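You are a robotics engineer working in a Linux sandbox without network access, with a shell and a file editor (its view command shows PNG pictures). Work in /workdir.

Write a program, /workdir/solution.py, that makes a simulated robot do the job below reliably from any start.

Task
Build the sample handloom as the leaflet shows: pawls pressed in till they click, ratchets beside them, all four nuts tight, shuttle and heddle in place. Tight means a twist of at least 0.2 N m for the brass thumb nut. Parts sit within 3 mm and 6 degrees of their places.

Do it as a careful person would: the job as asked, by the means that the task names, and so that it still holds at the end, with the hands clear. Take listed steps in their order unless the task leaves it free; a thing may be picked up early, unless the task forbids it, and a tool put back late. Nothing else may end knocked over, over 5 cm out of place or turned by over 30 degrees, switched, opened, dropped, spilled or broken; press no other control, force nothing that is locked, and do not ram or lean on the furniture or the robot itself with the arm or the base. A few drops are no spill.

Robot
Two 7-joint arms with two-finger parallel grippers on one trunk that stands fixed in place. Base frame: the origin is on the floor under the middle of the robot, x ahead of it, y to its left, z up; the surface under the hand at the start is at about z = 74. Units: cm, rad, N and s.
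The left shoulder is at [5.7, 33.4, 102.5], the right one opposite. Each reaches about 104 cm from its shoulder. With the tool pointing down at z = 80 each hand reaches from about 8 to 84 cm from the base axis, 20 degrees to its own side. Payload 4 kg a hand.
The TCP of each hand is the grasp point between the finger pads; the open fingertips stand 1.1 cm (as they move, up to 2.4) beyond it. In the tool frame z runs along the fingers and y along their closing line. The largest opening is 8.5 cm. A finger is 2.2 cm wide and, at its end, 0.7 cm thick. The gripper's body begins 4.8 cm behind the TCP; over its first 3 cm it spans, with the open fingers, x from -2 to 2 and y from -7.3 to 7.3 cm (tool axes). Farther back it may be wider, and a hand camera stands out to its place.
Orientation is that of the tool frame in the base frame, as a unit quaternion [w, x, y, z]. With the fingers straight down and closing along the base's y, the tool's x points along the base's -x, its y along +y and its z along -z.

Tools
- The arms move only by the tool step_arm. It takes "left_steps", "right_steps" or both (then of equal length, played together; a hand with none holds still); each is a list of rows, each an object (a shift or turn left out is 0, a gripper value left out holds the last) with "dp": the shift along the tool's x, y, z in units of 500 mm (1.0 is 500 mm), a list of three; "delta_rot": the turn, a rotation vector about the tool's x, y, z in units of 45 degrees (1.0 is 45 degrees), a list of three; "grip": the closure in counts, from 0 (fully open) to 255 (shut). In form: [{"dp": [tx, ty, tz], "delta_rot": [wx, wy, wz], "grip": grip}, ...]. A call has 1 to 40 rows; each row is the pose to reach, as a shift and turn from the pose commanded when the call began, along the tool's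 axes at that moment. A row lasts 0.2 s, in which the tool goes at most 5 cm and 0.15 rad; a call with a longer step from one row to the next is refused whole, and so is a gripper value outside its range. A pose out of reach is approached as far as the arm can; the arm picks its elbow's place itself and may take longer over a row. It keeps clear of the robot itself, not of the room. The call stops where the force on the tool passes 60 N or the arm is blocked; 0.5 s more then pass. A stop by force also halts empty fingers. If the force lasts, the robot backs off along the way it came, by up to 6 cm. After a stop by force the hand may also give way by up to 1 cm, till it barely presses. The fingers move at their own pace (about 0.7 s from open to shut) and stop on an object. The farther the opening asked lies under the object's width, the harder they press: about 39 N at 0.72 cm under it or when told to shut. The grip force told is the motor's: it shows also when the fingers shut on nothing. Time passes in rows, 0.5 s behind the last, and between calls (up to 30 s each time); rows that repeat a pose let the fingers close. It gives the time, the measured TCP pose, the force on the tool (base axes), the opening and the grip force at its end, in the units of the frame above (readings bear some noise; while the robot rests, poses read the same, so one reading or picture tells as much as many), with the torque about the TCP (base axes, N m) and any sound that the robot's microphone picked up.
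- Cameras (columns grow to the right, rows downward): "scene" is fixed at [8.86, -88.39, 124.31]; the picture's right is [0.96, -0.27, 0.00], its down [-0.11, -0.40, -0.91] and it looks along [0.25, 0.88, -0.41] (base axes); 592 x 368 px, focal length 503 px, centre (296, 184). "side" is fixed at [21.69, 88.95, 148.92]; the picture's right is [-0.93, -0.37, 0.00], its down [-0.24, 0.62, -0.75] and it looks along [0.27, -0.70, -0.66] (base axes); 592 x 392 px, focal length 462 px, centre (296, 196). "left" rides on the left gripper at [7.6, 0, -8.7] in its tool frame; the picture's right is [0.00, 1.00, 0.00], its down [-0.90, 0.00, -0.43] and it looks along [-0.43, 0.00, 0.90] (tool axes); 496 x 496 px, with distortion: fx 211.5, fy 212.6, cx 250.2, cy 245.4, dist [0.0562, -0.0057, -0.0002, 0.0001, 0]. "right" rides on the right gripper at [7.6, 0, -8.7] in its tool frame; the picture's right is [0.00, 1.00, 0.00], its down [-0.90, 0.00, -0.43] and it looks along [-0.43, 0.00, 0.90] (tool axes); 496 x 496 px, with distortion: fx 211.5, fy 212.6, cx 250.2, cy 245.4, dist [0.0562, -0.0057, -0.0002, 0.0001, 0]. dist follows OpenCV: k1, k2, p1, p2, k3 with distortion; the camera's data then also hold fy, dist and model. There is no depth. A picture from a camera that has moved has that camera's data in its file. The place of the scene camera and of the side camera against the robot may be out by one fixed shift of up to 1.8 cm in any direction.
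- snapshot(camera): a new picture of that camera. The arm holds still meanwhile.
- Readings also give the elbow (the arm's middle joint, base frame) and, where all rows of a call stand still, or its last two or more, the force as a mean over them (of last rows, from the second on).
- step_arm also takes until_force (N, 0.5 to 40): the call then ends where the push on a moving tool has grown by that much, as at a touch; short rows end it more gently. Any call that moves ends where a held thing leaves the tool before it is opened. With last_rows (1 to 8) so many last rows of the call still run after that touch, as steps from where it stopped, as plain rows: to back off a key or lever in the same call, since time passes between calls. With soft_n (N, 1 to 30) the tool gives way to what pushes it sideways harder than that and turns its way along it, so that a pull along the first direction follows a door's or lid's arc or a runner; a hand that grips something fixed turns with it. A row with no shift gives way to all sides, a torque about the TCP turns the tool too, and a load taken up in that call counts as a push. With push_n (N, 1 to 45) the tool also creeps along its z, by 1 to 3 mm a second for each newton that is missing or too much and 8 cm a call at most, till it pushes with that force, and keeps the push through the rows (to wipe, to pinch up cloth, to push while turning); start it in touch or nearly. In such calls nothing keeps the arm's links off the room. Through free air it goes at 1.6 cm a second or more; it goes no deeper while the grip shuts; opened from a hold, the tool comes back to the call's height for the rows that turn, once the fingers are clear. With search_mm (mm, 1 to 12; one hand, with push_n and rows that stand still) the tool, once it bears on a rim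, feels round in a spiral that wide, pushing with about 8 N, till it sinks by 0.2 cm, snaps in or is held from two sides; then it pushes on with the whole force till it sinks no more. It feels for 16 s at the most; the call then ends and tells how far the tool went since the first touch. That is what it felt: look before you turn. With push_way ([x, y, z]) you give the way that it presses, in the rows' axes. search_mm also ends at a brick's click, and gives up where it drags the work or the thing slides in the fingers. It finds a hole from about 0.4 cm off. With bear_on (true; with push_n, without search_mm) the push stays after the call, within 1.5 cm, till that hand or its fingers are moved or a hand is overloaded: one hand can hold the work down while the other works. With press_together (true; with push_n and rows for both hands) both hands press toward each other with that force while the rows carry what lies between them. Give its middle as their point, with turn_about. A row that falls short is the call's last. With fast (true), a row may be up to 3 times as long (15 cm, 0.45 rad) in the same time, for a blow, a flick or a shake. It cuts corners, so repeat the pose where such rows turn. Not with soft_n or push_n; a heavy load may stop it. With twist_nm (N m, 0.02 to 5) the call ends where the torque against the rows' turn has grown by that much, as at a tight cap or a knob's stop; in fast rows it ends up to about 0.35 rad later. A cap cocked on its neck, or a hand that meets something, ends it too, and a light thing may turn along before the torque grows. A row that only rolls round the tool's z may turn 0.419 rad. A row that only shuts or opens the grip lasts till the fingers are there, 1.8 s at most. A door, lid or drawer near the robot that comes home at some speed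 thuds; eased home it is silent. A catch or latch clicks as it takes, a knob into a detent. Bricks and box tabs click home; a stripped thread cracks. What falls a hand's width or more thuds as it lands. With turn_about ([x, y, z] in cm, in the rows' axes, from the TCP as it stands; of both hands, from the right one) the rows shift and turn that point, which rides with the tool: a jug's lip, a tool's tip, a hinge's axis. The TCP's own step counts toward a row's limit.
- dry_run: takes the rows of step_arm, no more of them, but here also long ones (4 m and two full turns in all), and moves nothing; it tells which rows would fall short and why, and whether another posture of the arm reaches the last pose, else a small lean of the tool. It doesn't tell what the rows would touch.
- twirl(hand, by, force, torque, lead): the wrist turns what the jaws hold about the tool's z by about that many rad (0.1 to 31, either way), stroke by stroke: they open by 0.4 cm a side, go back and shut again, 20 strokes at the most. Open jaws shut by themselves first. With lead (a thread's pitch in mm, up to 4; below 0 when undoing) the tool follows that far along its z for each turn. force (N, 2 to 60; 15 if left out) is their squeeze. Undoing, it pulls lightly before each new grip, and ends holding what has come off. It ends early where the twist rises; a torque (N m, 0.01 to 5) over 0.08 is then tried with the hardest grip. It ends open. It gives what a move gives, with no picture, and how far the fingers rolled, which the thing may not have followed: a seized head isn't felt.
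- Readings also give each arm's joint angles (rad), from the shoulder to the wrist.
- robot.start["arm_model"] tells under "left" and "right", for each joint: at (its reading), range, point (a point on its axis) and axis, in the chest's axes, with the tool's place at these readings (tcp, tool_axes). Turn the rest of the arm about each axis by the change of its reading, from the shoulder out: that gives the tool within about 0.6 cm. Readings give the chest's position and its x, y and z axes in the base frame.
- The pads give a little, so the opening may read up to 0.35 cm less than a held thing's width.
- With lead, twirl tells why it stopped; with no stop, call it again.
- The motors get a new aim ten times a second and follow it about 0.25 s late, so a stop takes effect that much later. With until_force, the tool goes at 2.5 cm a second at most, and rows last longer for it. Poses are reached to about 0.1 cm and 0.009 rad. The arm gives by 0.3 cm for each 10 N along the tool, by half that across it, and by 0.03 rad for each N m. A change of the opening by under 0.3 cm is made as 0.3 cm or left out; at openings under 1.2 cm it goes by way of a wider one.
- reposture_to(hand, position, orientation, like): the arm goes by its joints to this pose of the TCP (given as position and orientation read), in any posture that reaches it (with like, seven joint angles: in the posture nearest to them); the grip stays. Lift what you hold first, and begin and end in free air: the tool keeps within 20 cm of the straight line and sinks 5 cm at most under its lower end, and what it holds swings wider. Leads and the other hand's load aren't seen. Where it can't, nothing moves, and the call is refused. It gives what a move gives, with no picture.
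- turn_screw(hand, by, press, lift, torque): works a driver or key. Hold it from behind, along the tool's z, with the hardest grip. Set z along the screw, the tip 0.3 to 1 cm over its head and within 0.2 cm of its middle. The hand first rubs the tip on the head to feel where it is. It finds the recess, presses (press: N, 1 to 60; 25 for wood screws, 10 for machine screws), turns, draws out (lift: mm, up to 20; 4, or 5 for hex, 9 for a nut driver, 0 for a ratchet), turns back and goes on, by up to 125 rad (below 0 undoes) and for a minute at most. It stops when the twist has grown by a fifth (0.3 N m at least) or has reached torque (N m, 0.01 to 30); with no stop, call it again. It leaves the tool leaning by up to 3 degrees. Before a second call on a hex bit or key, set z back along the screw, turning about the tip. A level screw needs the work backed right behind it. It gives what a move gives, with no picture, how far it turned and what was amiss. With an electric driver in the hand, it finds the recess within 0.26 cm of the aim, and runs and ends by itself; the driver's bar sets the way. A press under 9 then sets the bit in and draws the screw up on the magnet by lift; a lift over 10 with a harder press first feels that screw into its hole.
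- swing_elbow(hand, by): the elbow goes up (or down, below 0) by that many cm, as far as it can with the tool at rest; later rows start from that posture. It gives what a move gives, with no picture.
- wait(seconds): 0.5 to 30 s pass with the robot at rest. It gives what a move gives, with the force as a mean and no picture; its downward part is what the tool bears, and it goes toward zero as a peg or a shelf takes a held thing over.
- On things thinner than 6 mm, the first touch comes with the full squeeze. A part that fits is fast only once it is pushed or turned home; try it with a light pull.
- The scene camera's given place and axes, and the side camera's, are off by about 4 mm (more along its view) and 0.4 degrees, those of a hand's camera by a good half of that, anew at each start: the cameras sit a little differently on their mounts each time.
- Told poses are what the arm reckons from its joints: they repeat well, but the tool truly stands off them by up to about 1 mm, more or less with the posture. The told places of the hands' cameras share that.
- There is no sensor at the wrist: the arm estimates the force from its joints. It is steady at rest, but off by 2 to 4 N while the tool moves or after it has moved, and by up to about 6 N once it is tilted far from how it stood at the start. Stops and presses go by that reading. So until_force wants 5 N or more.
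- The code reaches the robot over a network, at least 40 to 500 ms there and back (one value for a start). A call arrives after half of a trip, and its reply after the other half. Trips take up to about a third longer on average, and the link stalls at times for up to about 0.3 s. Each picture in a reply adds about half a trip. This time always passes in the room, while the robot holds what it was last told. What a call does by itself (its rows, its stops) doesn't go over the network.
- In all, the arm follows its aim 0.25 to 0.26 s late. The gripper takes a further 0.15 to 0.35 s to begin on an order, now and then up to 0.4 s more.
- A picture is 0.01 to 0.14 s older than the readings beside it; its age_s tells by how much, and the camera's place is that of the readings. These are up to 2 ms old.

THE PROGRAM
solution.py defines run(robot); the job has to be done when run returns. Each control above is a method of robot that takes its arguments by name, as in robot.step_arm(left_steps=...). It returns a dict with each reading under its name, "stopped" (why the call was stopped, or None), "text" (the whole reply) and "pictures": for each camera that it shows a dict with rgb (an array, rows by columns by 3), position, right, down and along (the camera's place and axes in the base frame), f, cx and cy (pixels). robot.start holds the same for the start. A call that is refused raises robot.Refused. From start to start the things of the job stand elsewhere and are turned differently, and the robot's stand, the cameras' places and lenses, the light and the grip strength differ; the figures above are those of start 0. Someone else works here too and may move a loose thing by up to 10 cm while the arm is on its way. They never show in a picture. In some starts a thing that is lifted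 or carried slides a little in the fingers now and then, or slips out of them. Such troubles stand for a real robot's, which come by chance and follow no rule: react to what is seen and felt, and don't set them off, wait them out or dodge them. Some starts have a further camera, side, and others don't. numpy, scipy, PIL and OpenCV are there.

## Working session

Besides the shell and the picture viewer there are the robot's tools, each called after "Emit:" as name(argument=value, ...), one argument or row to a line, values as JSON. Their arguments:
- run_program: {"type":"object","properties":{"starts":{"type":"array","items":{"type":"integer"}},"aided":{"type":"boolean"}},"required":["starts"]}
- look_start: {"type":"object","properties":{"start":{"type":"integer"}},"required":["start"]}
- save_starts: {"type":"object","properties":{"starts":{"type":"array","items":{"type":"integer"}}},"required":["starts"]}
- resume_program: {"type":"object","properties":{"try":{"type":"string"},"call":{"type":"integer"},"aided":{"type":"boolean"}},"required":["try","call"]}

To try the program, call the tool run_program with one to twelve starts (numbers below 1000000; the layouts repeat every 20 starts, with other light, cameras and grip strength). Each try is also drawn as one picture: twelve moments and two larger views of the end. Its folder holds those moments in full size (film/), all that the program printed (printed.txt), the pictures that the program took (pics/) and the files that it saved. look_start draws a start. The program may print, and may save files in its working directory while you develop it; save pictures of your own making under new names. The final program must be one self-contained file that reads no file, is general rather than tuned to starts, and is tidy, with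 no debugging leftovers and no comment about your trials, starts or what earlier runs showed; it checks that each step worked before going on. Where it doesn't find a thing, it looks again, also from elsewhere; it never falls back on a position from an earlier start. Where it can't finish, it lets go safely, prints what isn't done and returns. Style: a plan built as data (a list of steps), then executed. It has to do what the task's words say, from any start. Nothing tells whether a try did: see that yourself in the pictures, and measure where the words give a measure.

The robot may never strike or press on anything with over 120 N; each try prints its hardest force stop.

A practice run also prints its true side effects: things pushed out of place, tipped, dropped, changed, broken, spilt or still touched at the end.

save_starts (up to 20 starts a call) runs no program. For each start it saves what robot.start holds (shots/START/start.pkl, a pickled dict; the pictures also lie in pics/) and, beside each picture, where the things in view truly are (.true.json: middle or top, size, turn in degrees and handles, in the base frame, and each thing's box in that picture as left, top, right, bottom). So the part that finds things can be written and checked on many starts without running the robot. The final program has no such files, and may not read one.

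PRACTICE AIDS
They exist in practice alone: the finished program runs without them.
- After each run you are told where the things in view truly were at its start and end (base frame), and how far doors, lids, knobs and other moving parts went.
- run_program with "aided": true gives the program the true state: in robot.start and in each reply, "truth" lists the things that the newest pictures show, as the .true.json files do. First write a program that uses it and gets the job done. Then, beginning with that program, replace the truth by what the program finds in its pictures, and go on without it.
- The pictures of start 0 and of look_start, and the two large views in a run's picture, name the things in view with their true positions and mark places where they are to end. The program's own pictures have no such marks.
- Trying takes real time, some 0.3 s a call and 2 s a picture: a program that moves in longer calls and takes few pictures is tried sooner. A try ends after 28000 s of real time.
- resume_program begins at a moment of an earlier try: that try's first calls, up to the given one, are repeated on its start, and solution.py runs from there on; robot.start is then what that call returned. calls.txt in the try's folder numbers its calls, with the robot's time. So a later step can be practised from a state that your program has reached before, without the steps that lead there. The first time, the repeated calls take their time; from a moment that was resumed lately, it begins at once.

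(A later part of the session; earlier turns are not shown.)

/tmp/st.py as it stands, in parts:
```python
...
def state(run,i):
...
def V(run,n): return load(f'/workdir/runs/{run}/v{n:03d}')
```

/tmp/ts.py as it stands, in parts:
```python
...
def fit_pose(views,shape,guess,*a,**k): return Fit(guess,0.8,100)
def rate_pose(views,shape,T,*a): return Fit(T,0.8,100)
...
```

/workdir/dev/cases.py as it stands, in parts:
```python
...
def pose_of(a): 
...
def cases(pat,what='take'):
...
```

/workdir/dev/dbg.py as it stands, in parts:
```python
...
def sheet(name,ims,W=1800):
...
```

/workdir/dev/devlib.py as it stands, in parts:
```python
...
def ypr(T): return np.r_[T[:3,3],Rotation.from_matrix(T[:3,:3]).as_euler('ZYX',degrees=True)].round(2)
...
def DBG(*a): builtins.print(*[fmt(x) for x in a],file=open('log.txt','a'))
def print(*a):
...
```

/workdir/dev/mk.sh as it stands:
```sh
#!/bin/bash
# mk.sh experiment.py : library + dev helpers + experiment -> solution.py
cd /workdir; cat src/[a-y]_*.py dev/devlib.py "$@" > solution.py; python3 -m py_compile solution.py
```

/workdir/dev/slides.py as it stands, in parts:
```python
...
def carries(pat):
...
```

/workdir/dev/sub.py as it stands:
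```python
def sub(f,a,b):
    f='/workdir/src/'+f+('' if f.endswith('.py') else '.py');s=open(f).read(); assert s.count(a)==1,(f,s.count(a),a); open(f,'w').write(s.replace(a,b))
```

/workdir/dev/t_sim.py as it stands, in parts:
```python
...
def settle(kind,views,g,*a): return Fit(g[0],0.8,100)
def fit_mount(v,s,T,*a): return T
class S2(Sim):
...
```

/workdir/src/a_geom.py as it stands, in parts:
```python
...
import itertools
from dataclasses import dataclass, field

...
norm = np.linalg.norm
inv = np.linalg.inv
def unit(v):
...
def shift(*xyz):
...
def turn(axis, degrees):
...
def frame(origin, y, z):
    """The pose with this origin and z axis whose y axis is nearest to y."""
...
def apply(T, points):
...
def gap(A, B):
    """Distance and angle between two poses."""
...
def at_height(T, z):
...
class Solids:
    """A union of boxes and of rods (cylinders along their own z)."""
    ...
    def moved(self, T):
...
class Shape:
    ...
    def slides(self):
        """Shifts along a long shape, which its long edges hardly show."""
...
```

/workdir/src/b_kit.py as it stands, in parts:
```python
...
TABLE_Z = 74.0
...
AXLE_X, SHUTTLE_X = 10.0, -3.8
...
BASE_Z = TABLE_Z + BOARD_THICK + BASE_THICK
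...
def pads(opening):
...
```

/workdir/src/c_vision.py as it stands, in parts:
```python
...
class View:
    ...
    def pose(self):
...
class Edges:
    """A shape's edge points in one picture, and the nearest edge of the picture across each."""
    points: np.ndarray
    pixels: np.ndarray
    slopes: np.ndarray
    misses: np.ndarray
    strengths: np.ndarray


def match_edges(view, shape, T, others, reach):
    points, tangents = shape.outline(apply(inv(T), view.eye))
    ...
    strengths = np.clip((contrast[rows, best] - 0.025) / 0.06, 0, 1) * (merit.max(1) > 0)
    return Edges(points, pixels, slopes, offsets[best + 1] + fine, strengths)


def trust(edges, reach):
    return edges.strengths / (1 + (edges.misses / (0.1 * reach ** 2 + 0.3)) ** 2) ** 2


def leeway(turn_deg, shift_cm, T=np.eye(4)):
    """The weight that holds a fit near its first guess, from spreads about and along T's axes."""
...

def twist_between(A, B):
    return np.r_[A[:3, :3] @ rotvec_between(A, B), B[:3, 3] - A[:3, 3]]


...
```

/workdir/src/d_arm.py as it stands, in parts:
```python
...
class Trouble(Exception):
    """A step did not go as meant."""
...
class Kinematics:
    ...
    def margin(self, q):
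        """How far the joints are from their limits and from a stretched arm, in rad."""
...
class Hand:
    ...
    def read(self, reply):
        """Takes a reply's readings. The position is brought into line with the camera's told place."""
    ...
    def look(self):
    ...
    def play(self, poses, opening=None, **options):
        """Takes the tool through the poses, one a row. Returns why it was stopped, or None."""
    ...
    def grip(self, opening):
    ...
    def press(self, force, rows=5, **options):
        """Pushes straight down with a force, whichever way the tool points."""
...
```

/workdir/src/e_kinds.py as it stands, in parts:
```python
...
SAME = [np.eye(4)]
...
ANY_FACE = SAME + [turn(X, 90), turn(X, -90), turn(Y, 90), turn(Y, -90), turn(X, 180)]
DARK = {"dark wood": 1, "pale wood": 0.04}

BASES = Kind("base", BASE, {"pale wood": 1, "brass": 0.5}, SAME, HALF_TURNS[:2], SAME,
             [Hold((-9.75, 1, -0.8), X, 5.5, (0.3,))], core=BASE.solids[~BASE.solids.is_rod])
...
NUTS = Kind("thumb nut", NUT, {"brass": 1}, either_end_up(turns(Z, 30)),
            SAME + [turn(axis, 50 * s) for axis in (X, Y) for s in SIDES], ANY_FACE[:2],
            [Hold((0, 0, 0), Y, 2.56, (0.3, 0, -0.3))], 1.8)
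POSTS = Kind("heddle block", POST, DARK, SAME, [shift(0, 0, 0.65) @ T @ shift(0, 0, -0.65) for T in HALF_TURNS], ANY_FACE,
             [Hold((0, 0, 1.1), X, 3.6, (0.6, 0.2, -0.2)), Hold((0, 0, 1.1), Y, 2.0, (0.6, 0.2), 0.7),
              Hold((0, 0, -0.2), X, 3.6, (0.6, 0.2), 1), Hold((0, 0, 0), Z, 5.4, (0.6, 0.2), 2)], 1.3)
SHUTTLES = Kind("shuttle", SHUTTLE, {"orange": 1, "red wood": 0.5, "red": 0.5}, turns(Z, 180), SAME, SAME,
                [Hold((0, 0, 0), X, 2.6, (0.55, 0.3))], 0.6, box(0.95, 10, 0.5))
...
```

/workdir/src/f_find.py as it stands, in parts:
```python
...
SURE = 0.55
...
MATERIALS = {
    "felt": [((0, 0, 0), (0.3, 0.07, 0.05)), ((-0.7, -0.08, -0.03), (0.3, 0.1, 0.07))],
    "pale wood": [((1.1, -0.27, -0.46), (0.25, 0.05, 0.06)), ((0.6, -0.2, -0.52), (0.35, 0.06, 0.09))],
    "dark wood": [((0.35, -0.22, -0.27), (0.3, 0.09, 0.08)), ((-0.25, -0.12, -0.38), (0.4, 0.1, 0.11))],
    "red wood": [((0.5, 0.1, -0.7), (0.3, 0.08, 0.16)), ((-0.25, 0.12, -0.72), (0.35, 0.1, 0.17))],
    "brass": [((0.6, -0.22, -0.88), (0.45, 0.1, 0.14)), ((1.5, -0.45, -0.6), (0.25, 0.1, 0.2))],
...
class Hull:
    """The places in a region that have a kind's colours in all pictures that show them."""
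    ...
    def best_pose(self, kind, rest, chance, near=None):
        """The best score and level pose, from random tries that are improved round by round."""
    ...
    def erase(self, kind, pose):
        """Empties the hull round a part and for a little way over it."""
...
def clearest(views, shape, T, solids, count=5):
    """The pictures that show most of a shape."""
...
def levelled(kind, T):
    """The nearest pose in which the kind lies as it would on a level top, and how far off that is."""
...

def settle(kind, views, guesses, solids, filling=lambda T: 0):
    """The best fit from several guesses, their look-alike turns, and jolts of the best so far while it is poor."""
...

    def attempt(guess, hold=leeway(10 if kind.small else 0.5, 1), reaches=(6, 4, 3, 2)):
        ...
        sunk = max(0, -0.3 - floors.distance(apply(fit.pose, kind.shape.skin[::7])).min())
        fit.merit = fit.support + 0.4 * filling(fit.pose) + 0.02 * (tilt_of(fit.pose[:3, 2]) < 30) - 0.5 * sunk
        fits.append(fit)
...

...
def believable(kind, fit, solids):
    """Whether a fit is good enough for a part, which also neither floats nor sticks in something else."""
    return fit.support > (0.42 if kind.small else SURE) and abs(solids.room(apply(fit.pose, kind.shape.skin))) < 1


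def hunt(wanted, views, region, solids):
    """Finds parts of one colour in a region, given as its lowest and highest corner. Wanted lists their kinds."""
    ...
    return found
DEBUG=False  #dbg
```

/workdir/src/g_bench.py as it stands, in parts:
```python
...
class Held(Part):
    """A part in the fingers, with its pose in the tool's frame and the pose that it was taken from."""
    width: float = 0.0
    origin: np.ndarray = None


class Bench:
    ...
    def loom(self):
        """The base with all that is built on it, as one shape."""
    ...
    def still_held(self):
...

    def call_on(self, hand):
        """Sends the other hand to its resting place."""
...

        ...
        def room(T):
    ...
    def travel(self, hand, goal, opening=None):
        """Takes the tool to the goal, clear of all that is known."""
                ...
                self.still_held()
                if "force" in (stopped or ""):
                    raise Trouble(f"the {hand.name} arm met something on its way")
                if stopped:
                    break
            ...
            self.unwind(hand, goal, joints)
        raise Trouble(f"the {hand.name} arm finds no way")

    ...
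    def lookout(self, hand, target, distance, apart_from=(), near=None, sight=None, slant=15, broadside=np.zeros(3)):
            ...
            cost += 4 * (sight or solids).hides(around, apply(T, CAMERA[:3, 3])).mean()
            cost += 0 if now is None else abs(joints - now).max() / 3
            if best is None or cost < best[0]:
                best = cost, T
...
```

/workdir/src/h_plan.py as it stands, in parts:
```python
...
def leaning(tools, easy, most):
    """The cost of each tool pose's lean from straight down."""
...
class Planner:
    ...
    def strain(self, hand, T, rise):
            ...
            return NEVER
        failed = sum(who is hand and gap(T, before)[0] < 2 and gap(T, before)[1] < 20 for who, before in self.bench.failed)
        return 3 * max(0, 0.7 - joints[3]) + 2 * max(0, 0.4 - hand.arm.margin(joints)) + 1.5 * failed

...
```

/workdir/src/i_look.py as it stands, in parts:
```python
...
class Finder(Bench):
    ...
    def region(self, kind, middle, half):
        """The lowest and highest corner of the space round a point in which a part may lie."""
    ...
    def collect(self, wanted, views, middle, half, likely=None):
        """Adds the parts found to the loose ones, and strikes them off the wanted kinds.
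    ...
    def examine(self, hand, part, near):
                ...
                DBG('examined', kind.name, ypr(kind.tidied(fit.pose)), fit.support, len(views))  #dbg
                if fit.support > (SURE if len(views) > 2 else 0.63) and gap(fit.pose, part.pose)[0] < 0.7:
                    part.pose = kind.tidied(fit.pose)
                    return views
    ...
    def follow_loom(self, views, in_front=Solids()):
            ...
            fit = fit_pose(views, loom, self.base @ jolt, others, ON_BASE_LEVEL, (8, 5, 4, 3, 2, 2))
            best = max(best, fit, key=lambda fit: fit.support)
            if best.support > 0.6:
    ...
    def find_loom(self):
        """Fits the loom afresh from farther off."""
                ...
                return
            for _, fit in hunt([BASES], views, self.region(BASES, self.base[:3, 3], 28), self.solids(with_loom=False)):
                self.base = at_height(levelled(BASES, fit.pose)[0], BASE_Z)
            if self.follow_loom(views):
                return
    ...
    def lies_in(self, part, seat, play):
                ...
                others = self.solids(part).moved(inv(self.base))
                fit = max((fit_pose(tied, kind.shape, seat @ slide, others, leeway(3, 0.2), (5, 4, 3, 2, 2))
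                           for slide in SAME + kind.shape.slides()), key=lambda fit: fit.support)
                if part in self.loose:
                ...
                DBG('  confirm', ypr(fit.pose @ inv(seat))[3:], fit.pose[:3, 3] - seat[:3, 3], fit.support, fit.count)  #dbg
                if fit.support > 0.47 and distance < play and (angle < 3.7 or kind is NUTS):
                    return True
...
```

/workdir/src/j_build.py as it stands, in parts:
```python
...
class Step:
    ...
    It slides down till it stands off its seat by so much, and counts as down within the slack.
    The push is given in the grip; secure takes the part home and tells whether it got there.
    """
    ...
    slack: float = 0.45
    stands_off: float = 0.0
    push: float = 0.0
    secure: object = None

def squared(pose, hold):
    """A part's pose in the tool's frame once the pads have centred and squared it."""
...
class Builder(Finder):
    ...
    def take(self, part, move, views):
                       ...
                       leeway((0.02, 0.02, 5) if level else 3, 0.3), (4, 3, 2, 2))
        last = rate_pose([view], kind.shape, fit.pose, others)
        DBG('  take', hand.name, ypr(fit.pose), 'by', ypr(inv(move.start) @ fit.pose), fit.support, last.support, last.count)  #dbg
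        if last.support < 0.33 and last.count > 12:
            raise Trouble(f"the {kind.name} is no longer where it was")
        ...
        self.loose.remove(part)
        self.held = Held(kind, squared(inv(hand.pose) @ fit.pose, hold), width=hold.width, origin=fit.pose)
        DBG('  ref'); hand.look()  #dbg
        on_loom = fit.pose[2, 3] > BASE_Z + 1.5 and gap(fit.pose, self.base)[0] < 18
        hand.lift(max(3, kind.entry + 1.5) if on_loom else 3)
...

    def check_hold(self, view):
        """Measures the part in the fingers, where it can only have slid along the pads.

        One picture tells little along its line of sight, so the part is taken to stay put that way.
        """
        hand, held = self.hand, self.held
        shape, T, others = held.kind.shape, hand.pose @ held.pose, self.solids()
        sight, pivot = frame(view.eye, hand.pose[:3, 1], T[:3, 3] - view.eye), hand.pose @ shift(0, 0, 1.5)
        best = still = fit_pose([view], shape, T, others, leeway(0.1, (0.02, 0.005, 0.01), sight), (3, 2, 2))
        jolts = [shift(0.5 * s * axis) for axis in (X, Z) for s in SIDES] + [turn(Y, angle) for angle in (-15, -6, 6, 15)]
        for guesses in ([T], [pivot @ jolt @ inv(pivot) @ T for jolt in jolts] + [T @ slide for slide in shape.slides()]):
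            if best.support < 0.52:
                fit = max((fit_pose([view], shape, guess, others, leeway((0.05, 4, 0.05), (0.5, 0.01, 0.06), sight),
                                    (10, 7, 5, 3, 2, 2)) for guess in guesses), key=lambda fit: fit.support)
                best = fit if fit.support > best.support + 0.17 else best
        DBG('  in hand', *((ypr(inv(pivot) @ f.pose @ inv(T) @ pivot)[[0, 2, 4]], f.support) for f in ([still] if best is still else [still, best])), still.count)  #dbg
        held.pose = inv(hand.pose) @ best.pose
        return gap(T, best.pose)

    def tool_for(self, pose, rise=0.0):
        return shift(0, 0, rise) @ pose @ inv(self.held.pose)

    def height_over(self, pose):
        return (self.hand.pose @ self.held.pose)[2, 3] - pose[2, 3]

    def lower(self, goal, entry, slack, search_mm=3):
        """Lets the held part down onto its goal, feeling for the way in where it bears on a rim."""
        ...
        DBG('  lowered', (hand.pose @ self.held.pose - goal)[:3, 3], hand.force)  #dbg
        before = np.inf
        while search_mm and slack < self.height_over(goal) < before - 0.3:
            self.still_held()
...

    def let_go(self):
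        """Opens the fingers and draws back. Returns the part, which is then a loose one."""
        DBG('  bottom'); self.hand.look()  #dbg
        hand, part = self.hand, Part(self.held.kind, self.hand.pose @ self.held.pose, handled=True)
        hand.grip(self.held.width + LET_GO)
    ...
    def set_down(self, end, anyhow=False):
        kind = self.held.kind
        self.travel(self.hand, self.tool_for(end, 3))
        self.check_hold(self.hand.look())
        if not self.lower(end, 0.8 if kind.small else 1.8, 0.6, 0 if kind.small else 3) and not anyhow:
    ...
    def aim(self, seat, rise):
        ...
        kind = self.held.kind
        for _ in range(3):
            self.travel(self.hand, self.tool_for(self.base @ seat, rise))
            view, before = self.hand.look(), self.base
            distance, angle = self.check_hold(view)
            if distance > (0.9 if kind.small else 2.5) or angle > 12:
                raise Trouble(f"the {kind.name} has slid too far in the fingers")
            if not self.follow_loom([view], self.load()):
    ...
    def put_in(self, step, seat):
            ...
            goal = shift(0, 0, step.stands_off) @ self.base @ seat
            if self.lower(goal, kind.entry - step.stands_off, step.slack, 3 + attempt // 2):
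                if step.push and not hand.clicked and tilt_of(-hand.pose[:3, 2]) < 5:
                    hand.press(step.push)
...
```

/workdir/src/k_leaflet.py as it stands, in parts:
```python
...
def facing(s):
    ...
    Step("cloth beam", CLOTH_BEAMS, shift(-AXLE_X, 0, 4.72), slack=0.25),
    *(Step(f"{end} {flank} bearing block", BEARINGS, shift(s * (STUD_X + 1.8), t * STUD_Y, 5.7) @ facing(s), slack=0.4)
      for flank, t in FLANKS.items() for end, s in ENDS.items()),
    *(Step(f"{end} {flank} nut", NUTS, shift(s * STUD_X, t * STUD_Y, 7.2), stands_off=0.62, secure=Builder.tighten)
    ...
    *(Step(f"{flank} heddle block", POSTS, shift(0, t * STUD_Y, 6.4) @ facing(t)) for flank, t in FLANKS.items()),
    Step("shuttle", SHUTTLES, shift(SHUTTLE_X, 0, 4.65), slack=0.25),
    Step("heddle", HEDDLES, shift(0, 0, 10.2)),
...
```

```bash
cd /workdir; awk '/== state17/,0' runs/020_start57/log.txt | head -36 | cut -c1-200; cat > /tmp/t2.py <<'E'
exec(open('/workdir/dev/cases.py').read())
R='020_start57'
for n in (233,234,235,236,240):
    D=V(R,n).d;print(n,ypr(D['tool']),[(t['name'][:12],np.round(t['centre'],1).tolist(),t['yaw'],t['tilt']) for t in D['truth'] if 'rigid' in t['name']])
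sheet('a',[raw(V(R,n),1.15) for n in (227,233,234,235,236,237)])
E
python3 /tmp/t2.py; cat runs/020_start57/printed.txt | tail
```

```text
== state17 at call 753
    [v225 c755]
    [v226 c757]
examined heddle [59.5 30.57 79.02 90.23 0 -0.02] 0.68 2
move heddle left True 0.55 [59.5 30.57 84.47 0.23 -0.02 -180] [58.78 2.18 92.05 -88.5 0 -180] (0 0 3.70) 2.60
    [v227 c759]
  take left [59.51 30.57 79.02 90.24 0 -0.02] by [0 -0.01 0 0.01 0 0] 0.61 0.32 118
heddle: the heddle is no longer where it was
    [v228 c762]
    [v229 c764]
    [v230 c766]
  base [58.81 2.15 76.4 1.37] by [0.02 -0.04 -0.13] 0.62 4503
    [v231 c769]
    [v232 c771]
examined heddle [59.5 30.55 79 90.15 0.01 0.01] 0.69 2
move heddle left True 0.67 [59.5 30.55 84.45 -179.85 -0.01 -179.99] [58.81 2.15 92.05 91.37 0 -180] (0 0 3.70) 2.60
    [v233 c773]
  take left [59.54 30.55 79.01 -89.84 -0.01 -0.01] by [0.01 0.05 0 0.01 0 0] 0.65 0.46 118
  held 1.22 [-0.04 -0.01 -0.01 -0.07 -0.24 -0.24] [0.2 0 2.7]
  ref
    [v234 c777]
    !c778 step_arm time_s: 2034.1 | stopped in row 3 (left hand): the held thing left the tool; the commanded pose is now the measured one
heddle: a heddle slipped out of the left hand
    [v235 c781]
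    [v236 c783]
    [v237 c785]
    [v238 c787]
    [v239 c789]
    [v240 c791]
    [v241 c793]
    [v242 c795]
    [v243 c797]
    [v244 c800]
    [v245 c802]
    [v246 c805]
    [v247 c807]
233 [  59.5    30.59   88.45 -179.86   -0.14 -179.97] [('rigid heddle', [59.5, 30.5, 79.2], 0.0, 0)]
234 [  59.6    30.55   84.5  -179.79    0.24  179.81] [('rigid heddle', [59.5, 30.6, 79.2], 0.0, 1)]
235 [  65.12   29.66   95.08 -149.91   -0.02 -179.96] [('rigid heddle', [59.5, 30.5, 79.2], 0.0, 0)]
236 [  58.04   36.79   95.16 -150.05    0.06 -179.85] [('rigid heddle', [59.5, 30.5, 79.2], 0.0, 0)]
240 [  38.59   37.64   93.18 -149.9    -0.07  179.96] [('rigid heddle', [59.5, 30.5, 79.2], 0.0, 0)]
cloth beam: the cloth beam is no longer where it was
cloth beam: the cloth beam is no longer where it was
shuttle: the shuttle is not in its place
heddle: the heddle is no longer where it was
heddle: a heddle slipped out of the left hand
heddle: a heddle is not to be found
heddle: a heddle is not to be found
heddle: a heddle is not to be found
Stopped: the heddle could not be put in. Not done: heddle.
```

View /workdir/v/a.png

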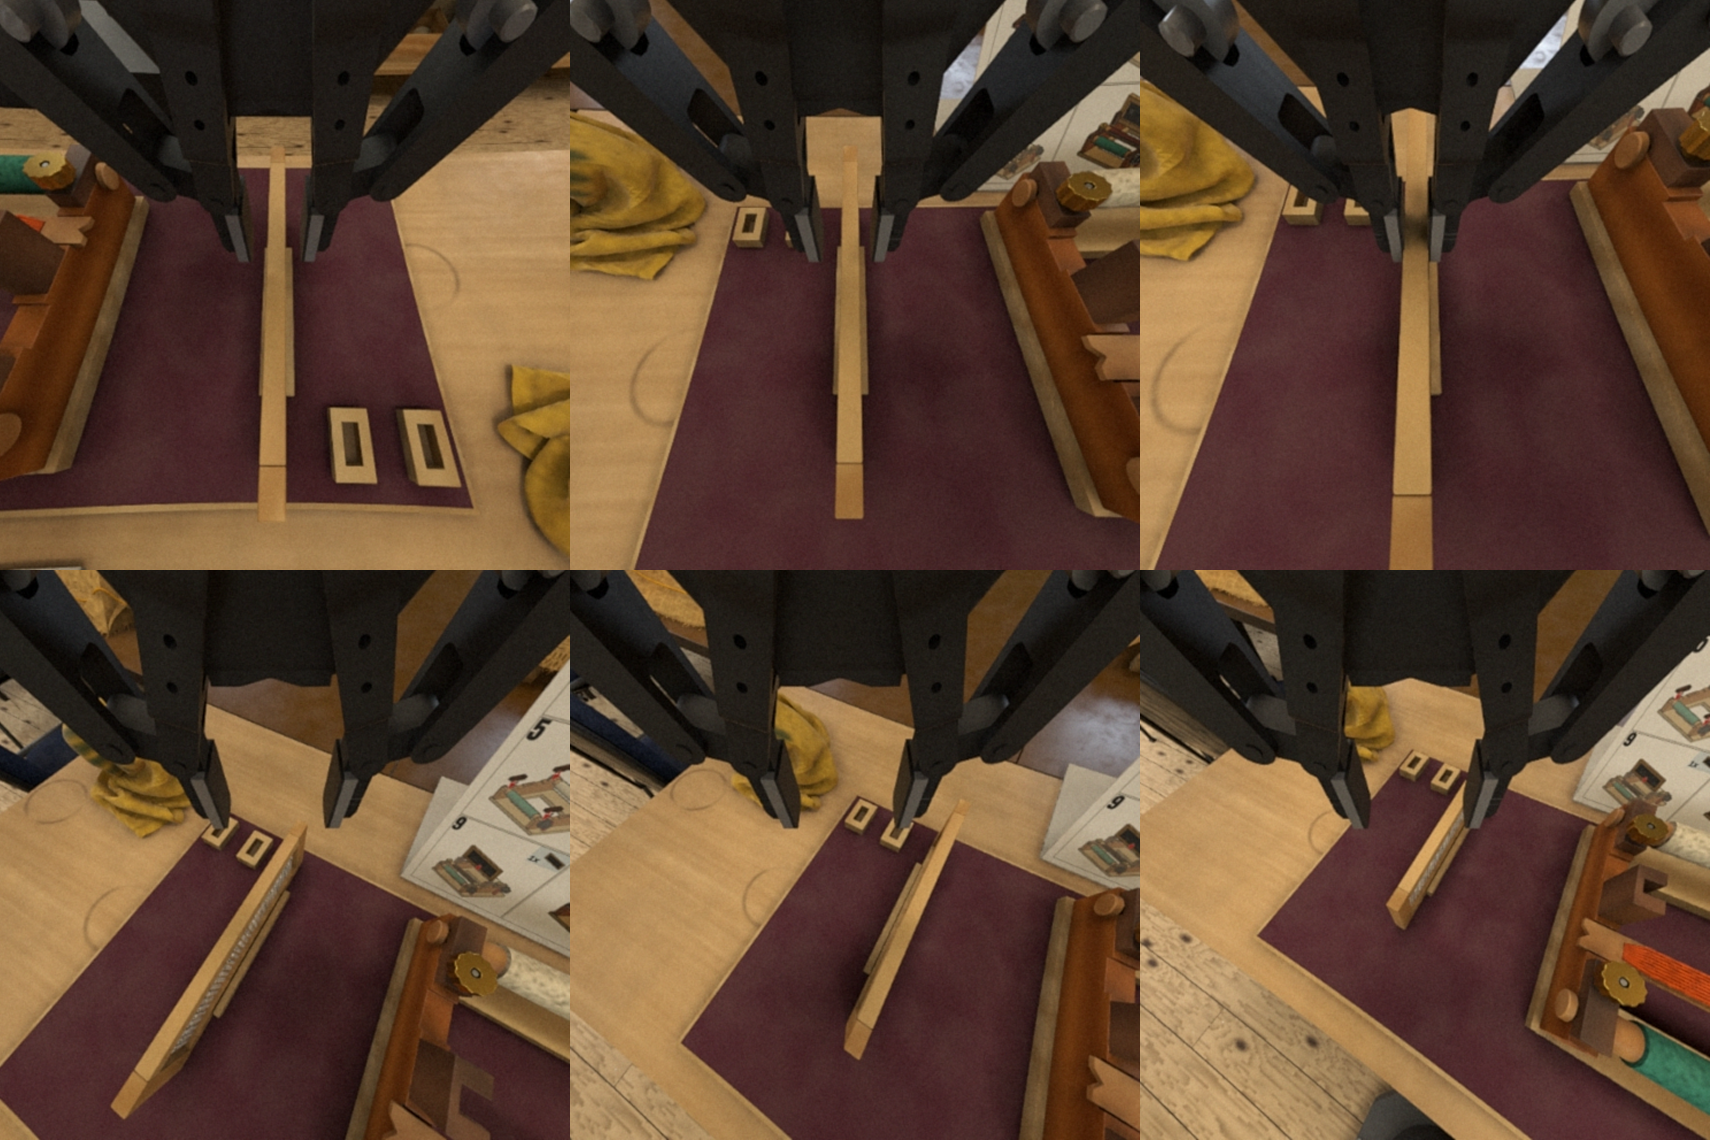

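```bash
cd /workdir; grep -h calibrated runs/020*/log.txt; cat > /tmp/e.py <<'E'
exec(open('/workdir/dev/sub.py').read())
# traced outline
sub('c_vision','''    points: np.ndarray
    pixels: np.ndarray''','''    points: np.ndarray
    tangents: np.ndarray
    pixels: np.ndarray''')
sub('c_vision','Edges(points, pixels,','Edges(points, tangents, pixels,')
sub('c_vision','''def trust(edges''','''def traced(view, shape, T, others):
    """Those edges of a shape that show clearly in one picture, each set exactly onto the picture's edge."""
    edges, trace = match_edges(view, shape, T, others, 3), copy.copy(shape)
    points = edges.points + edges.slopes * (edges.misses / (edges.slopes ** 2).sum(1))[:, None]
    clear = edges.strengths > 0.6
    trace.points, trace.tangents = apply(inv(T), points[clear]), edges.tangents[clear] @ T[:3, :3]
    trace.solids, trace.long_axis = Solids(), np.zeros(3)
    return trace


def trust(edges''')
sub('c_vision','''def twist_between''','''def best_of(fits):
    return max(fits, key=lambda fit: fit.support)


def twist_between''')
sub('g_bench','''    """A part in the fingers, with its pose in the tool's frame and the pose that it was taken from."""
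    width: float = 0.0
    origin: np.ndarray = None''','''    """A part in the fingers: its pose in the tool's frame, the pose it was taken from and the edges it showed there."""
    width: float = 0.0
    origin: np.ndarray = None
    trace: Shape = None''')
sub('j_build','''        last = rate_pose([view], kind.shape, fit.pose, others)
''','''        last = fit_pose([view], kind.shape, fit.pose, others, leeway(0.3, 0.08), (4, 3, 2))
''')
sub('j_build','last.support < 0.33 and','last.support < 0.42 and')
sub('j_build','''        self.held = Held(kind, squared(inv(hand.pose) @ fit.pose, hold), width=hold.width, origin=fit.pose)
        DBG('  ref'); hand.look()  #dbg
''','''        self.held = held = Held(kind, squared(inv(hand.pose) @ fit.pose, hold), width=hold.width, origin=fit.pose)
        DBG('  ref')  #dbg
        held.trace = traced(hand.look(), kind.shape, hand.pose @ held.pose, others)
''')
s=open('/workdir/src/j_build.py').read()
a=s.index('    def check_hold');b=s.index('    def tool_for')
s=s[:a]+'''    def check_hold(self, view):
        """Measures how the part has slid down or swung between the pads. Returns whether it still sits well."""
        hand, held = self.hand, self.held
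        T, closing, pivot = hand.pose @ held.pose, hand.pose[:3, 1], hand.pose @ shift(0, 0, 1.5)
        best = rate_pose([view], held.trace, T)
        still = best  #dbg
        if best.count < 20:
            return True
        if best.support < 0.72:
            down = unit(closing[2] * closing - Z)
            fit = best_of(rate_pose([view], held.trace, shift(drop * down) @ T) for drop in np.arange(-0.6, 1.4, 0.05))
            best = fit if fit.support > max(0.55, best.support + 0.1) else best
        if best.support < 0.5:
            hold = leeway((0.05, 4, 0.05), (0.5, 0.01, 0.06), frame(view.eye, closing, T[:3, 3] - view.eye))
            jolts = [shift(step, 0, 0) @ turn(Y, angle) for step in (0, -0.5, 0.5) for angle in (0, -6, 6, -15, 15)]
            fit = best_of(fit_pose([view], held.trace, pivot @ jolt @ inv(pivot) @ T, hold=hold, reaches=(10, 7, 5, 3, 2, 2))
                          for jolt in jolts)
            best = fit if fit.support > best.support + 0.17 else best
        DBG('  in hand', *((ypr(inv(pivot) @ f.pose @ inv(T) @ pivot)[[0, 2, 4]], f.support) for f in ([still] if best is still else [still, best])), still.count)  #dbg
        held.pose = inv(hand.pose) @ best.pose
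        distance, angle = gap(T, best.pose)
        return best.support > 0.36 and distance < (0.9 if held.kind.small else 2.5) and angle < 12

'''+s[b:]
open('/workdir/src/j_build.py','w').write(s)
sub('j_build','''            distance, angle = self.check_hold(view)
            if distance > (0.9 if kind.small else 2.5) or angle > 12:
                raise Trouble(f"the {kind.name} has slid too far in the fingers")''','''            if not self.check_hold(view):
                raise Trouble(f"the {self.held.kind.name} has slid too far in the fingers")''')
sub('j_build','''        kind = self.held.kind
        for _ in range(3):
            self.travel(self.hand, self.tool_for(self.base''','''        for _ in range(3):
            self.travel(self.hand, self.tool_for(self.base''')
sub('j_build','''        DBG('  bottom'); self.hand.look()  #dbg
''','')
sub('k_leaflet','shift(SHUTTLE_X, 0, 4.65)','shift(SHUTTLE_X, 0, 4.75)')
E
python3 /tmp/e.py
```

```text
calibrated right [64.44 7.24 76.49 0.12 -0.01 0] [-0.06 -0.21 0.21 -0.25 0.2 0.07] 0.82
calibrated left [64.58 7.39 76.54 -0.11 -0.01 0.03] [-0.23 0.28 0.34 0 0.11 -0.14] 0.87
calibrated right [49.35 2.24 76.47 0.14 0 -0.01] [0.09 0.07 -0.34 -0.09 -0.24 0.02] 0.78
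calibrated left [49.54 2.25 76.52 -0.03 0.01 0.02] [0.07 -0.03 -0.17 -0.08 -0.07 0.23] 0.84
calibrated right [64.62 2.2 76.31 -0.28 0.01 0.03] [-0.02 -0.09 -0.67 -0.04 0 0.19] 0.85
calibrated left [64.53 2.57 76.55 0 0.01 0.02] [0 -0.1 0.08 0.06 -0.05 0.13] 0.80
calibrated right [44.48 -2.52 76.43 0.07 0.01 0.01] [-0.04 -0.07 0.05 0.18 0.01 0.09] 0.73
calibrated left [44.49 -2.8 76.55 -0.08 0 0.02] [-0.01 0.01 -0.06 -0.05 0.2 0.09] 0.82
calibrated right [49.4 2.09 76.43 0.07 0 -0.01] [0.26 -0.03 -0.42 0.08 -0.06 -0.06] 0.83
calibrated left [49.6 2.41 76.56 -0.01 0 0.01] [0.11 0.15 0.08 -0.02 -0.16 -0.12] 0.83
calibrated right [64.48 -7.72 76.43 0.16 0.01 0.02] [-0.09 0.29 -0.14 -0.03 -0.06 -0.06] 0.88
calibrated left [64.48 -7.54 76.5 -0.11 0 0.03] [0.05 0.15 -0.2 -0.12 -0.04 0.17] 0.85
calibrated right [59.55 2.24 76.26 -0.3 -0.01 0.02] [0 -0.24 -0.03 0.21 0.03 0.08] 0.83
calibrated left [59.65 2.39 76.44 0.11 -0.01 0.01] [-0.27 -0.1 -0.1 0.07 0.01 -0.04] 0.82
calibrated right [44.39 -2.76 76.4 -0.26 0.02 0.01] [-0.01 0.12 0.01 0.13 0.09 -0.21] 0.82
calibrated left [44.48 -2.71 76.53 -0.46 0.01 0.03] [-0.11 -0.08 0.21 0.04 -0.18 0] 0.82
calibrated right [49.62 2.52 76.54 0.01 -0.02 0.02] [-0.06 -0.06 0.1 0.05 -0.02 0.06] 0.73
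calibrated left [49.4 2.29 76.51 0.28 0 0.01] [-0.18 0.02 -0.19 -0.05 0.24 -0.12] 0.74
```

```bash
cd /workdir; cat > /tmp/e.py <<'E'
exec(open('/workdir/dev/sub.py').read())
s=open('/workdir/src/f_find.py').read()
a=s.index('def hunt(');b=s.index('DEBUG=False')
s=s[:a]+'''def identify(kinds, hull, pose, views, solids, chance):
    """Which of some small kinds lies at a place of the hull, and how: on one of its faces, or else leaning."""
    options = []

    def attempt(kind, rests):
        rated = [hull.best_pose(kind, rest, chance, pose[:3, 3]) for rest in rests]
        guesses = [T for value, T in rated if value > max(value for value, _ in rated) - 0.3]
        guesses += [shift(0, 0, TABLE_Z + 0.5 - apply(T, kind.shape.skin)[:, 2].min()) @ T for T in guesses]
        options.append((kind, settle(kind, views, guesses, solids, hull)))
        if DEBUG: fit = options[-1][1]; print('    ', kind.name, ypr(pose), '->', ypr(fit.pose), '%.2f %.2f' % (fit.merit, fit.support), fit.count)  #dbg
        return options[-1][1].support > 0.63

    if not any(attempt(kind, kind.rests) for kind in kinds):
        any(attempt(kind, [lean]) for lean in LEANS for kind in kinds if kind is not NUTS)
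    return max(options, key=lambda option: option[1].merit)


def hunt(wanted, views, region, solids):
    """Finds parts of one colour in a region, given as its lowest and highest corner. Wanted lists their kinds."""
    hull, chance = Hull(wanted[0], views, region, solids), np.random.default_rng(len(views))
    wanted, found = list(wanted), []
    for _ in range(len(wanted) + 4):
        if not wanted or len(hull.points) < 20:
            break
        rated = sorted(((*hull.best_pose(kind, kind.rests[0], chance), kind) for kind in dict.fromkeys(wanted)),
                       key=lambda option: -option[0])
        score, pose, kind = rated[0]
        if score < 0.03:
            break
        near = solids.near(pose[:3, 3], 30)
        clear = clearest(views, kind.shape, pose, near)
        if kind.small:
            other, fit = identify([option[2] for option in rated], hull, pose, clear, near, chance)
        else:
            lying = shift(0, 0, TABLE_Z + 0.5 - apply(pose, kind.shape.skin)[:, 2].min()) @ pose
            other, fit = kind, settle(kind, clear, [pose, lying], near, hull)
        if fit.merit > fit.support + 0.04 and believable(other, fit, near):
            kind, pose = other, fit.pose
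            wanted.remove(kind)
            found.append((kind, fit))
            solids = solids + kind.shape.solids.moved(pose)
        hull.erase(kind, pose)
    return found
'''+s[b:]
s=s.replace('''def settle(kind, views, guesses, solids, filling=lambda T: 0):''','''def settle(kind, views, guesses, solids, hull=None):''')
s=s.replace('''        fit.merit = fit.support + 0.4 * filling(fit.pose) + 0.02''','''        filling = hull.score(kind, fit.pose[None])[0] if hull else 0
        fit.merit = fit.support + 0.4 * filling + 0.02''')
s=s.replace('''    return fit.support > (0.42 if kind.small else SURE) and abs(solids.room(apply(fit.pose, kind.shape.skin))) < 1
''','''    lodged = not len(solids) or abs(solids.room(apply(fit.pose, kind.shape.skin))) < 1
    return lodged and fit.support > (0.42 if kind.small else SURE)
''')
open('/workdir/src/f_find.py','w').write(s)
sub('e_kinds','''DARK = {''','''LEANS = [T for angle in (45, 25, 65) for T in (turn(X, angle), turn(Y, angle), turn(X, 90) @ turn(Z, angle))]
DARK = {''')
sub('i_look','''                if fit.support > (SURE if len(views) > 2 else 0.63) and gap(fit.pose, part.pose)[0] < 0.7:
''','''                moved = gap(fit.pose, part.pose)[0]
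                needed = SURE if len(views) > 2 and moved < 0.7 else 0.63
                if fit.support > needed and moved < 2.5 and believable(kind, fit, others):
''')
E
python3 /tmp/e.py; cat > dev/t_lean.py <<'E'
exec(open('/workdir/dev/cases.py').read());DEBUG='-v' in sys.argv
R='020_start42';T=pose_of([74.34,44.45,76.98,179.2,0.74,45.5])
for a,z in ((177,179),(180,183),(193,195),(196,198),(199,202),(203,205),(210,212),(213,216),(217,219),(224,226),(227,230),(231,233),(251,253)):
    b=state(R,15);b.loose=[p for p in b.loose if p.kind is not POSTS];n=len(b.loose);t0=time.process_time();last=[]
    def DBG(*a): last.append(a[-1])
    b.collect([POSTS],[V(R,i) for i in range(a,z+1)],T[:3,3],9 if z-a<3 else 17)
    print(a,z,[(np.round(gap(p.pose,T),1),ypr(p.pose)) for p in b.loose[n:]],np.round(last,2),'%.0fs'%(time.process_time()-t0),flush=True)
E
export OMP_NUM_THREADS=1; python3 dev/t_lean.py
```

```text
177 179 [(array([0. , 0.7]), array([ 74.33,  44.46,  77.02, 179.03,   0.57,  46.16]))] [0.78] 2s
180 183 [(array([0. , 0.6]), array([ 74.32,  44.48,  77.01, 179.24,   0.1 ,  45.59]))] [0.76] 3s
193 195 [(array([0. , 0.9]), array([ 74.35,  44.45,  76.99, 179.19,   1.05,  44.64]))] [0.74] 2s
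196 198 [(array([0. , 1.3]), array([  74.34,   44.49,   76.96, -179.77,    0.36,   44.82]))] [0.76] 2s
199 202 [(array([0.1, 3.1]), array([ 74.41,  44.48,  76.96, 179.1 ,   3.87,  45.42]))] [0.73] 3s
203 205 [(array([0.1, 0.8]), array([ 74.31,  44.46,  76.94, 179.64,   0.53,  44.89]))] [0.81] 3s
210 212 [(array([0.1, 0.4]), array([ 74.35,  44.41,  76.92, 179.51,   0.54,  45.71]))] [0.77] 2s
213 216 [(array([0. , 1.4]), array([ 74.33,  44.47,  76.98, 178.21,   1.39,  46.16]))] [0.72] 3s
217 219 [(array([0. , 0.4]), array([ 74.3 ,  44.44,  76.99, 179.41,   0.65,  45.77]))] [0.75] 2s
224 226 [(array([0. , 1.2]), array([ 74.31,  44.46,  76.96, 179.79,  -0.32,  45.2 ]))] [0.76] 2s
227 230 [(array([0.1, 0.6]), array([ 74.3 ,  44.46,  77.04, 179.39,   0.45,  45.99]))] [0.75] 3s
231 233 [(array([0. , 0.4]), array([ 74.31,  44.43,  76.96, 179.29,   0.46,  45.25]))] [0.76] 3s
251 253 [(array([0. , 0.9]), array([ 74.32,  44.48,  77.  , 179.04,   0.47,  46.33]))] [0.75] 3s
```

```bash
cd /workdir; export OMP_NUM_THREADS=1; (python3 dev/t_survey.py '01[89]_start[2-6]?' > /tmp/s1.txt 2>&1 &) ; python3 dev/t_survey.py '020_start[2-6]?' 2>&1 | cut -c1-250; sleep 20; cut -c1-250 /tmp/s1.txt
```

```text
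020_start42 .68 | .67 | .61 | .76 .79 | .73 .76 .52 .75 | .72 | .83 .81 | .82 .83 .84 .79 .78 .82 21s
020_start43 .66 | .66 | .71 | .67 .67 | .78 .75 .67 .56 | .71 | .86 .86 | .81 .81 .83 .82 .80 .86 22s
020_start45 .63 | .65 | .74 | !pawl 0.33/6 t0~0 .73 .73 | .84 .73 .64 .87 | .69 | .78 .79 | .81 .83 .79 .80 .73 .81 19s
020_start51 .67 | .64 | .83 | .67 !pawl 0.21/9 t0~0 .64 | .87 .86 .87 .82 | .76 | .83 .82 | .78 .80 .85 .84 .84 .75 35s
020_start54 .72 | .71 | .77 | .74 .77 | .78 .78 .72 .77 | .76 | .87 .87 | .76 .83 .80 .85 .83 .81 19s
020_start56 .73 | .74 | .83 | .79 .76 | .88 .87 .91 !thumb nut 0.36/14 t11~43 .66 | .73 | .84 .84 | .85 .85 .83 .84 .81 .81 19s
020_start57 .64 | .58 | .72 | .68 .63 | .79 .72 .70 .60 | .69 | .72 .74 | .73 .85 .77 .77 .70 .68 27s
020_start59 .70 | .65 | .83 | .75 !pawl 0.16/6 t0~0 .69 | .75 .73 .77 .81 | .66 | .73 .69 | .70 .66 .71 .76 .66 .64 15s
020_start66 .59 | .60 | .68 | .63 .63 | .79 .69 .78 .72 | .65 | .70 .76 | .80 .76 .74 .72 .68 .82 23s
018_start20 .70 | .71 | .82 | .74 !pawl 0.14/5 t0~0 .70 | .82 .91 .89 .88 | .64 | .79 .74 | .80 .85 .77 .72 .70 .75 21s
018_start21 .70 | .70 | .85 | .76 !pawl 0.09/5 t0~0 .73 | .69 .59 .74 .84 | .67 | .76 .78 | .78 .78 .70 .69 .71 .69 21s
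018_start22 .59 | .64 | .74 | .72 .66 | .77 .57 .75 .75 | .69 | .79 .77 | .84 .81 .73 .76 .77 .77 18s
018_start23 .73 | .72 | .82 | .77 !pawl 0.13/4 t0~0 .75 | .80 .79 .84 !thumb nut 0.41/26 t23~90 .50 | .59 | .74 .70 | .72 .76 .70 .65 .76 .75 21s
018_start30 .68 | .65 | .81 | .76 .72 | .79 .71 .77 .72 | .74 | .78 .77 | .82 .81 .82 .82 .72 .83 19s
018_start32 .65 | .61 | .71 | .76 .75 | .71 .71 .68 .69 | .72 | .85 .86 | .81 .81 .84 .86 .86 .77 32s
018_start34 .65 | .62 | .73 | .70 .69 | .77 .73 .76 .69 | .61 | .70 .62 | .77 .69 .72 .73 .62 .60 41s
018_start39 .67 | .64 | .81 | .72 !pawl 0.31/6 t0~0 .67 | .86 .82 !thumb nut 0.34/0 t0~11 .75 .77 | .63 | .76 .76 | .84 .80 .70 .77 .64 .69 15s
019_start40 .70 | .69 | .80 | .72 .71 | .76 .74 .75 .77 | .73 | .82 .78 | .75 .72 .79 .82 .75 .78 14s
```

```bash
cd /workdir; cat > /tmp/e.py <<'E'
exec(open('/workdir/dev/sub.py').read())
sub('i_look','''            for _, fit in hunt([BASES], views, self.region(BASES, self.base[:3, 3], 28), self.solids(with_loom=False)):
                self.base = at_height(levelled(BASES, fit.pose)[0], BASE_Z)
''','''            whole = replace(BASES, shape=self.loom(), materials={name: 1 for name in MATERIALS if name != "felt"})
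            low, high = self.region(BASES, self.base[:3, 3], 28)
            for _, fit in hunt([whole], views, (low, (*high[:2], BASE_Z + 0.1)), self.solids(with_loom=False)):
                self.base = at_height(levelled(BASES, fit.pose)[0], BASE_Z)
''')
sub('a_geom','import dataclass, field','import dataclass, replace')
sub('j_build','''        before = np.inf
        while search_mm''','''        if search_mm and self.height_over(goal) > slack:
            hand.press(7, 3)
            DBG('  pushed', (hand.pose @ self.held.pose - goal)[:3, 3])  #dbg
        before = np.inf
        while search_mm''')
sub('j_build','''    def let_go(self):''','''    def wriggle(self, point):
        """Swings the held part a little to and fro round one of its points while it is pushed down."""
        hand = self.hand
        hub = shift(apply(hand.pose @ self.held.pose, point))
        swings = [hub @ turn(Z, 4 * np.sin(k * np.pi / 8)) @ inv(hub) @ hand.pose for k in range(1, 17)]
        hand.play(swings, push_n=8, push_way=list(-hand.pose[2, :3]))
        self.still_held()

    def let_go(self):''')
sub('j_build','''            if self.lower(goal, kind.entry - step.stands_off, step.slack, 3 + attempt // 2):
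''','''            down = self.lower(goal, kind.entry - step.stands_off, step.slack, 3 + attempt // 2)
            if down and step.swivel and self.height_over(goal) > 0.13:
                self.wriggle(step.swivel)
                DBG('  wriggled', (hand.pose @ self.held.pose - goal)[:3, 3])  #dbg
                down = self.height_over(goal) < 0.25
            if down:
''')
sub('j_build','''    stands_off: float = 0.0
''','''    stands_off: float = 0.0
    swivel: tuple = None
''')
sub('j_build','''    The push is given in the grip; secure takes the part home and tells whether it got there.''','''    It may be wriggled round its swivel point. The push is given in the grip.
    Secure takes the part home and tells whether it got there.''')
sub('k_leaflet',''' @ facing(s), slack=0.4)
      for flank''',''' @ facing(s),
           slack=0.7, swivel=(-1.8, 0, 0)) for flank''')
sub('g_bench','''                if "force" in (stopped or ""):
                    raise Trouble(f"the {hand.name} arm met something on its way")
''','''                if "force" in (stopped or "") or norm(hand.force) > 20:
                    self.failed.append((hand, goal))
                    raise Trouble(f"the {hand.name} arm met something on its way")
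''')
sub('g_bench','''        raise Trouble(f"the {hand.name} arm finds no way")''','''        self.failed.append((hand, goal))
        raise Trouble(f"the {hand.name} arm finds no way")''')
sub('g_bench','''    def call_on(self''','''    def failures_at(self, hand, T):
        """How often this hand has had trouble in about this pose."""
        return sum(who is hand and gap(T, before)[0] < 2 and gap(T, before)[1] < 20 for who, before in self.failed)

    def call_on(self''')
sub('g_bench','''            cost += 0 if now is None else abs(joints - now).max() / 3
''','''            cost += 3 * self.failures_at(hand, T) + (0 if now is None else abs(joints - now).max() / 3)
''')
sub('h_plan','''        failed = sum(who is hand and gap(T, before)[0] < 2 and gap(T, before)[1] < 20 for who, before in self.bench.failed)
        return 3 * max(0, 0.7 - joints[3]) + 2 * max(0, 0.4 - hand.arm.margin(joints)) + 1.5 * failed''','''        stretch = 3 * max(0, 0.7 - joints[3]) + 2 * max(0, 0.4 - hand.arm.margin(joints))
        return stretch + 1.5 * self.bench.failures_at(hand, T)''')
E
python3 /tmp/e.py; grep -n 'field(' src/*; cat > /tmp/t2.py <<'E'
exec(open('/workdir/dev/cases.py').read());DEBUG=True
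def DBG(*a): print(*a)
R='020_start59'
for n in (198,204,216):
    b=state(R,15);it=iter(range(n,n+6));b.look_at=lambda *a,**k:V(R,next(it));t0=time.process_time()
    try: b.find_loom()
    except Trouble as e: print(e)
    print(ypr(b.base),time.process_time()-t0)
E
python3 /tmp/t2.py
```

```text
  base [43.67 -1.91 76.4  -1.66] by [-0.38  0.82  0.17] 0.2333976873435998 3248
  base [43.67 -1.91 76.4  -1.66] by [-0.38  0.82  0.17] 0.2333976873435998 3248
  base [43.63 -1.99 76.4  -1.86] by [-0.41  0.75 -0.03] 0.2182075181121903 7196
  base [ 40.11 -10.58  76.4   -0.27] by [ 0.01 -0.   -0.01] 0.7313965941235552 6455
[ 40.11 -10.58  76.4   -0.27  -0.    -0.  ] 57.052351729
  base [43.28 -2.73 76.4  -1.75] by [-0.74 -0.01  0.08] 0.2349946949170459 3861
  base [ 40.1  -10.58  76.4   -0.22] by [ 0.01  0.   -0.  ] 0.7481753854833876 3395
[ 40.1  -10.58  76.4   -0.22  -0.    -0.  ] 9.540168958999999
  base [43.58 -1.96 76.4  -1.91] by [-0.46  0.78 -0.08] 0.22153853760470368 3292
  base [ 40.09 -10.6   76.4   -0.25] by [ 0.01  0.   -0.01] 0.7610469274579551 3120
[ 40.09 -10.6   76.4   -0.25   0.    -0.  ] 9.490155337000004
```

```bash
cd /workdir; cat > /tmp/e.py <<'E'
exec(open('/workdir/dev/sub.py').read())
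sub('i_look','''(angle < 3.7 or kind is NUTS)''','''angle < {NUTS: 180, SHUTTLES: 8}.get(kind, 3.7)''')
sub('i_look','''                fit = max((fit_pose(tied, kind.shape, seat @ slide, others, leeway(3, 0.2), (5, 4, 3, 2, 2))
                           for slide in SAME + kind.shape.slides()), key=lambda fit: fit.support)''','''                fit = best_of(fit_pose(tied, kind.shape, seat @ slide, others, leeway(3, 0.2), (5, 4, 3, 2, 2))
                              for slide in SAME + kind.shape.slides())''')
sub('i_look','''best = max(best, fit, key=lambda fit: fit.support)''','''best = best_of((best, fit))''')
E
python3 /tmp/e.py; sed -i 's/^def fit_mount(v,s,T,\*a): return T/def fit_mount(v,s,T,*a): return T\ndef traced(v,s,*a): return s\ndef believable(*a): return True\ndef clearest(v,*a): return v/' dev/t_sim.py; export OMP_NUM_THREADS=1; python3 dev/t_sim.py 0 5 2>&1 | tail -5 | cut -c1-500
cat > /tmp/t.py <<'E'
lib=1;exec(open('/workdir/dev/slides.py').read())
out=[]
def DBG(*a): out[:]=a
for R,kind,cur in carries('020*'):
    v=V(R,cur[0][0]);H=v.d['held'][1];b=state(R,1);b.base=v.d['base'];b.loose=[];b.built=[]
    b.held=Held(kind,H,trace=traced(v,kind.shape,v.d['tool']@H,b.solids()))
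    for c in cur[1:]:
        if c[1]!='aim': continue
        w=V(R,c[0]);b.hand.pose=w.d['tool'];out.clear();ok=b.check_hold(w)
        if not ok or len(out)>3 or out and out[1][1]<0.55: print(R[-2:],kind.name,c[0],ok,out[1:],c[2])
E
python3 /tmp/t.py
```

```text
0 [44.5  7.3] t1539 cpu27 {'rep': 0, 'pic': 171, 'short': 0} bp:R0.1 fp:R0.1 lc:R0.4 rc:L1.9 wb:L0.6 cb:L0.6 blbb:L2.0 flbb:L2.7 brbb:L3.1 frbb:L8.0 bln:R0.4 fln:R0.1 brn:R0.6 frn:R2.8 lhb:L2.2 rhb:L*16.9 rhb:R8.7 s:R0.6 h:L0.6 []
5 [64.5  2.3] t1661 cpu25 {'rep': 0, 'pic': 181, 'short': 0} bp:R0.2 fp:R0.1 lc:L0.1 rc:L3.6 wb:L2.3 cb:R0.6 blbb:L0.5 flbb:L0.5 brbb:L3.4 frbb:L3.1 bln:R*3.2 bln:L0.3 fln:R0.6 brn:R0.8 frn:R0.4 lhb:L1.7 rhb:L*21.6 rhb:L*17.4 rhb:R0.1 s:R0.6 h:L0.6 []
51 bearing block 108 True [(array([0., 0., 0.]), np.float64(0.6287233281013588)), (array([-0. , -0.1,  0. ]), np.float64(0.7294462253900849)), 65] [ 0.049 -0.025 -0.14 ]
51 heddle block 220 False [(array([ 0., -0.,  0.]), np.float64(0.33536862393811334)), (array([  0.58,   0.04, -19.71]), np.float64(0.5342624839187614)), 83] [-0.765  0.083 -0.298]
51 heddle block 221 True [(array([0., 0., 0.]), np.float64(0.47904101657883363)), (array([-0.2 ,  0.26, -2.68]), np.float64(0.7066279162299988)), 59] [-0.758  0.017 -0.234]
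59 cheek 67 True [(array([0., 0., 0.]), np.float64(0.4218576470244103)), (array([0.  , 0.55, 0.  ]), np.float64(0.8755163968733449)), 148] [-0.02   0.002  0.569]
59 heddle block 195 True [(array([ 0., -0.,  0.]), np.float64(0.3629968761042315)), (array([-0.14, -0.12,  3.04]), np.float64(0.6776486110306937)), 54] [-0.192  0.005 -0.034]
59 heddle block 196 True [(array([0., 0., 0.]), np.float64(0.2843190372586527)), (array([-0.03, -0.12, 10.73]), np.float64(0.5389168754965575)), 54] [-0.006 -0.031 -1.219]
66 cheek 82 True [(array([0., 0., 0.]), np.float64(0.39930874524556603)), (array([0.01, 0.65, 0.  ]), np.float64(0.717310471775442)), 137] [0.004 0.022 0.706]
66 warp beam 90 True [(array([0., 0., 0.]), np.float64(0.5873347061856199)), (array([0. , 0.2, 0. ]), np.float64(0.7321044194865824)), 77] [-0.007  0.003  0.25 ]
```

```bash
cd /workdir; dev/mk.sh dev/log.py; cp -r src /tmp/src021
```

```text
(no output)
```

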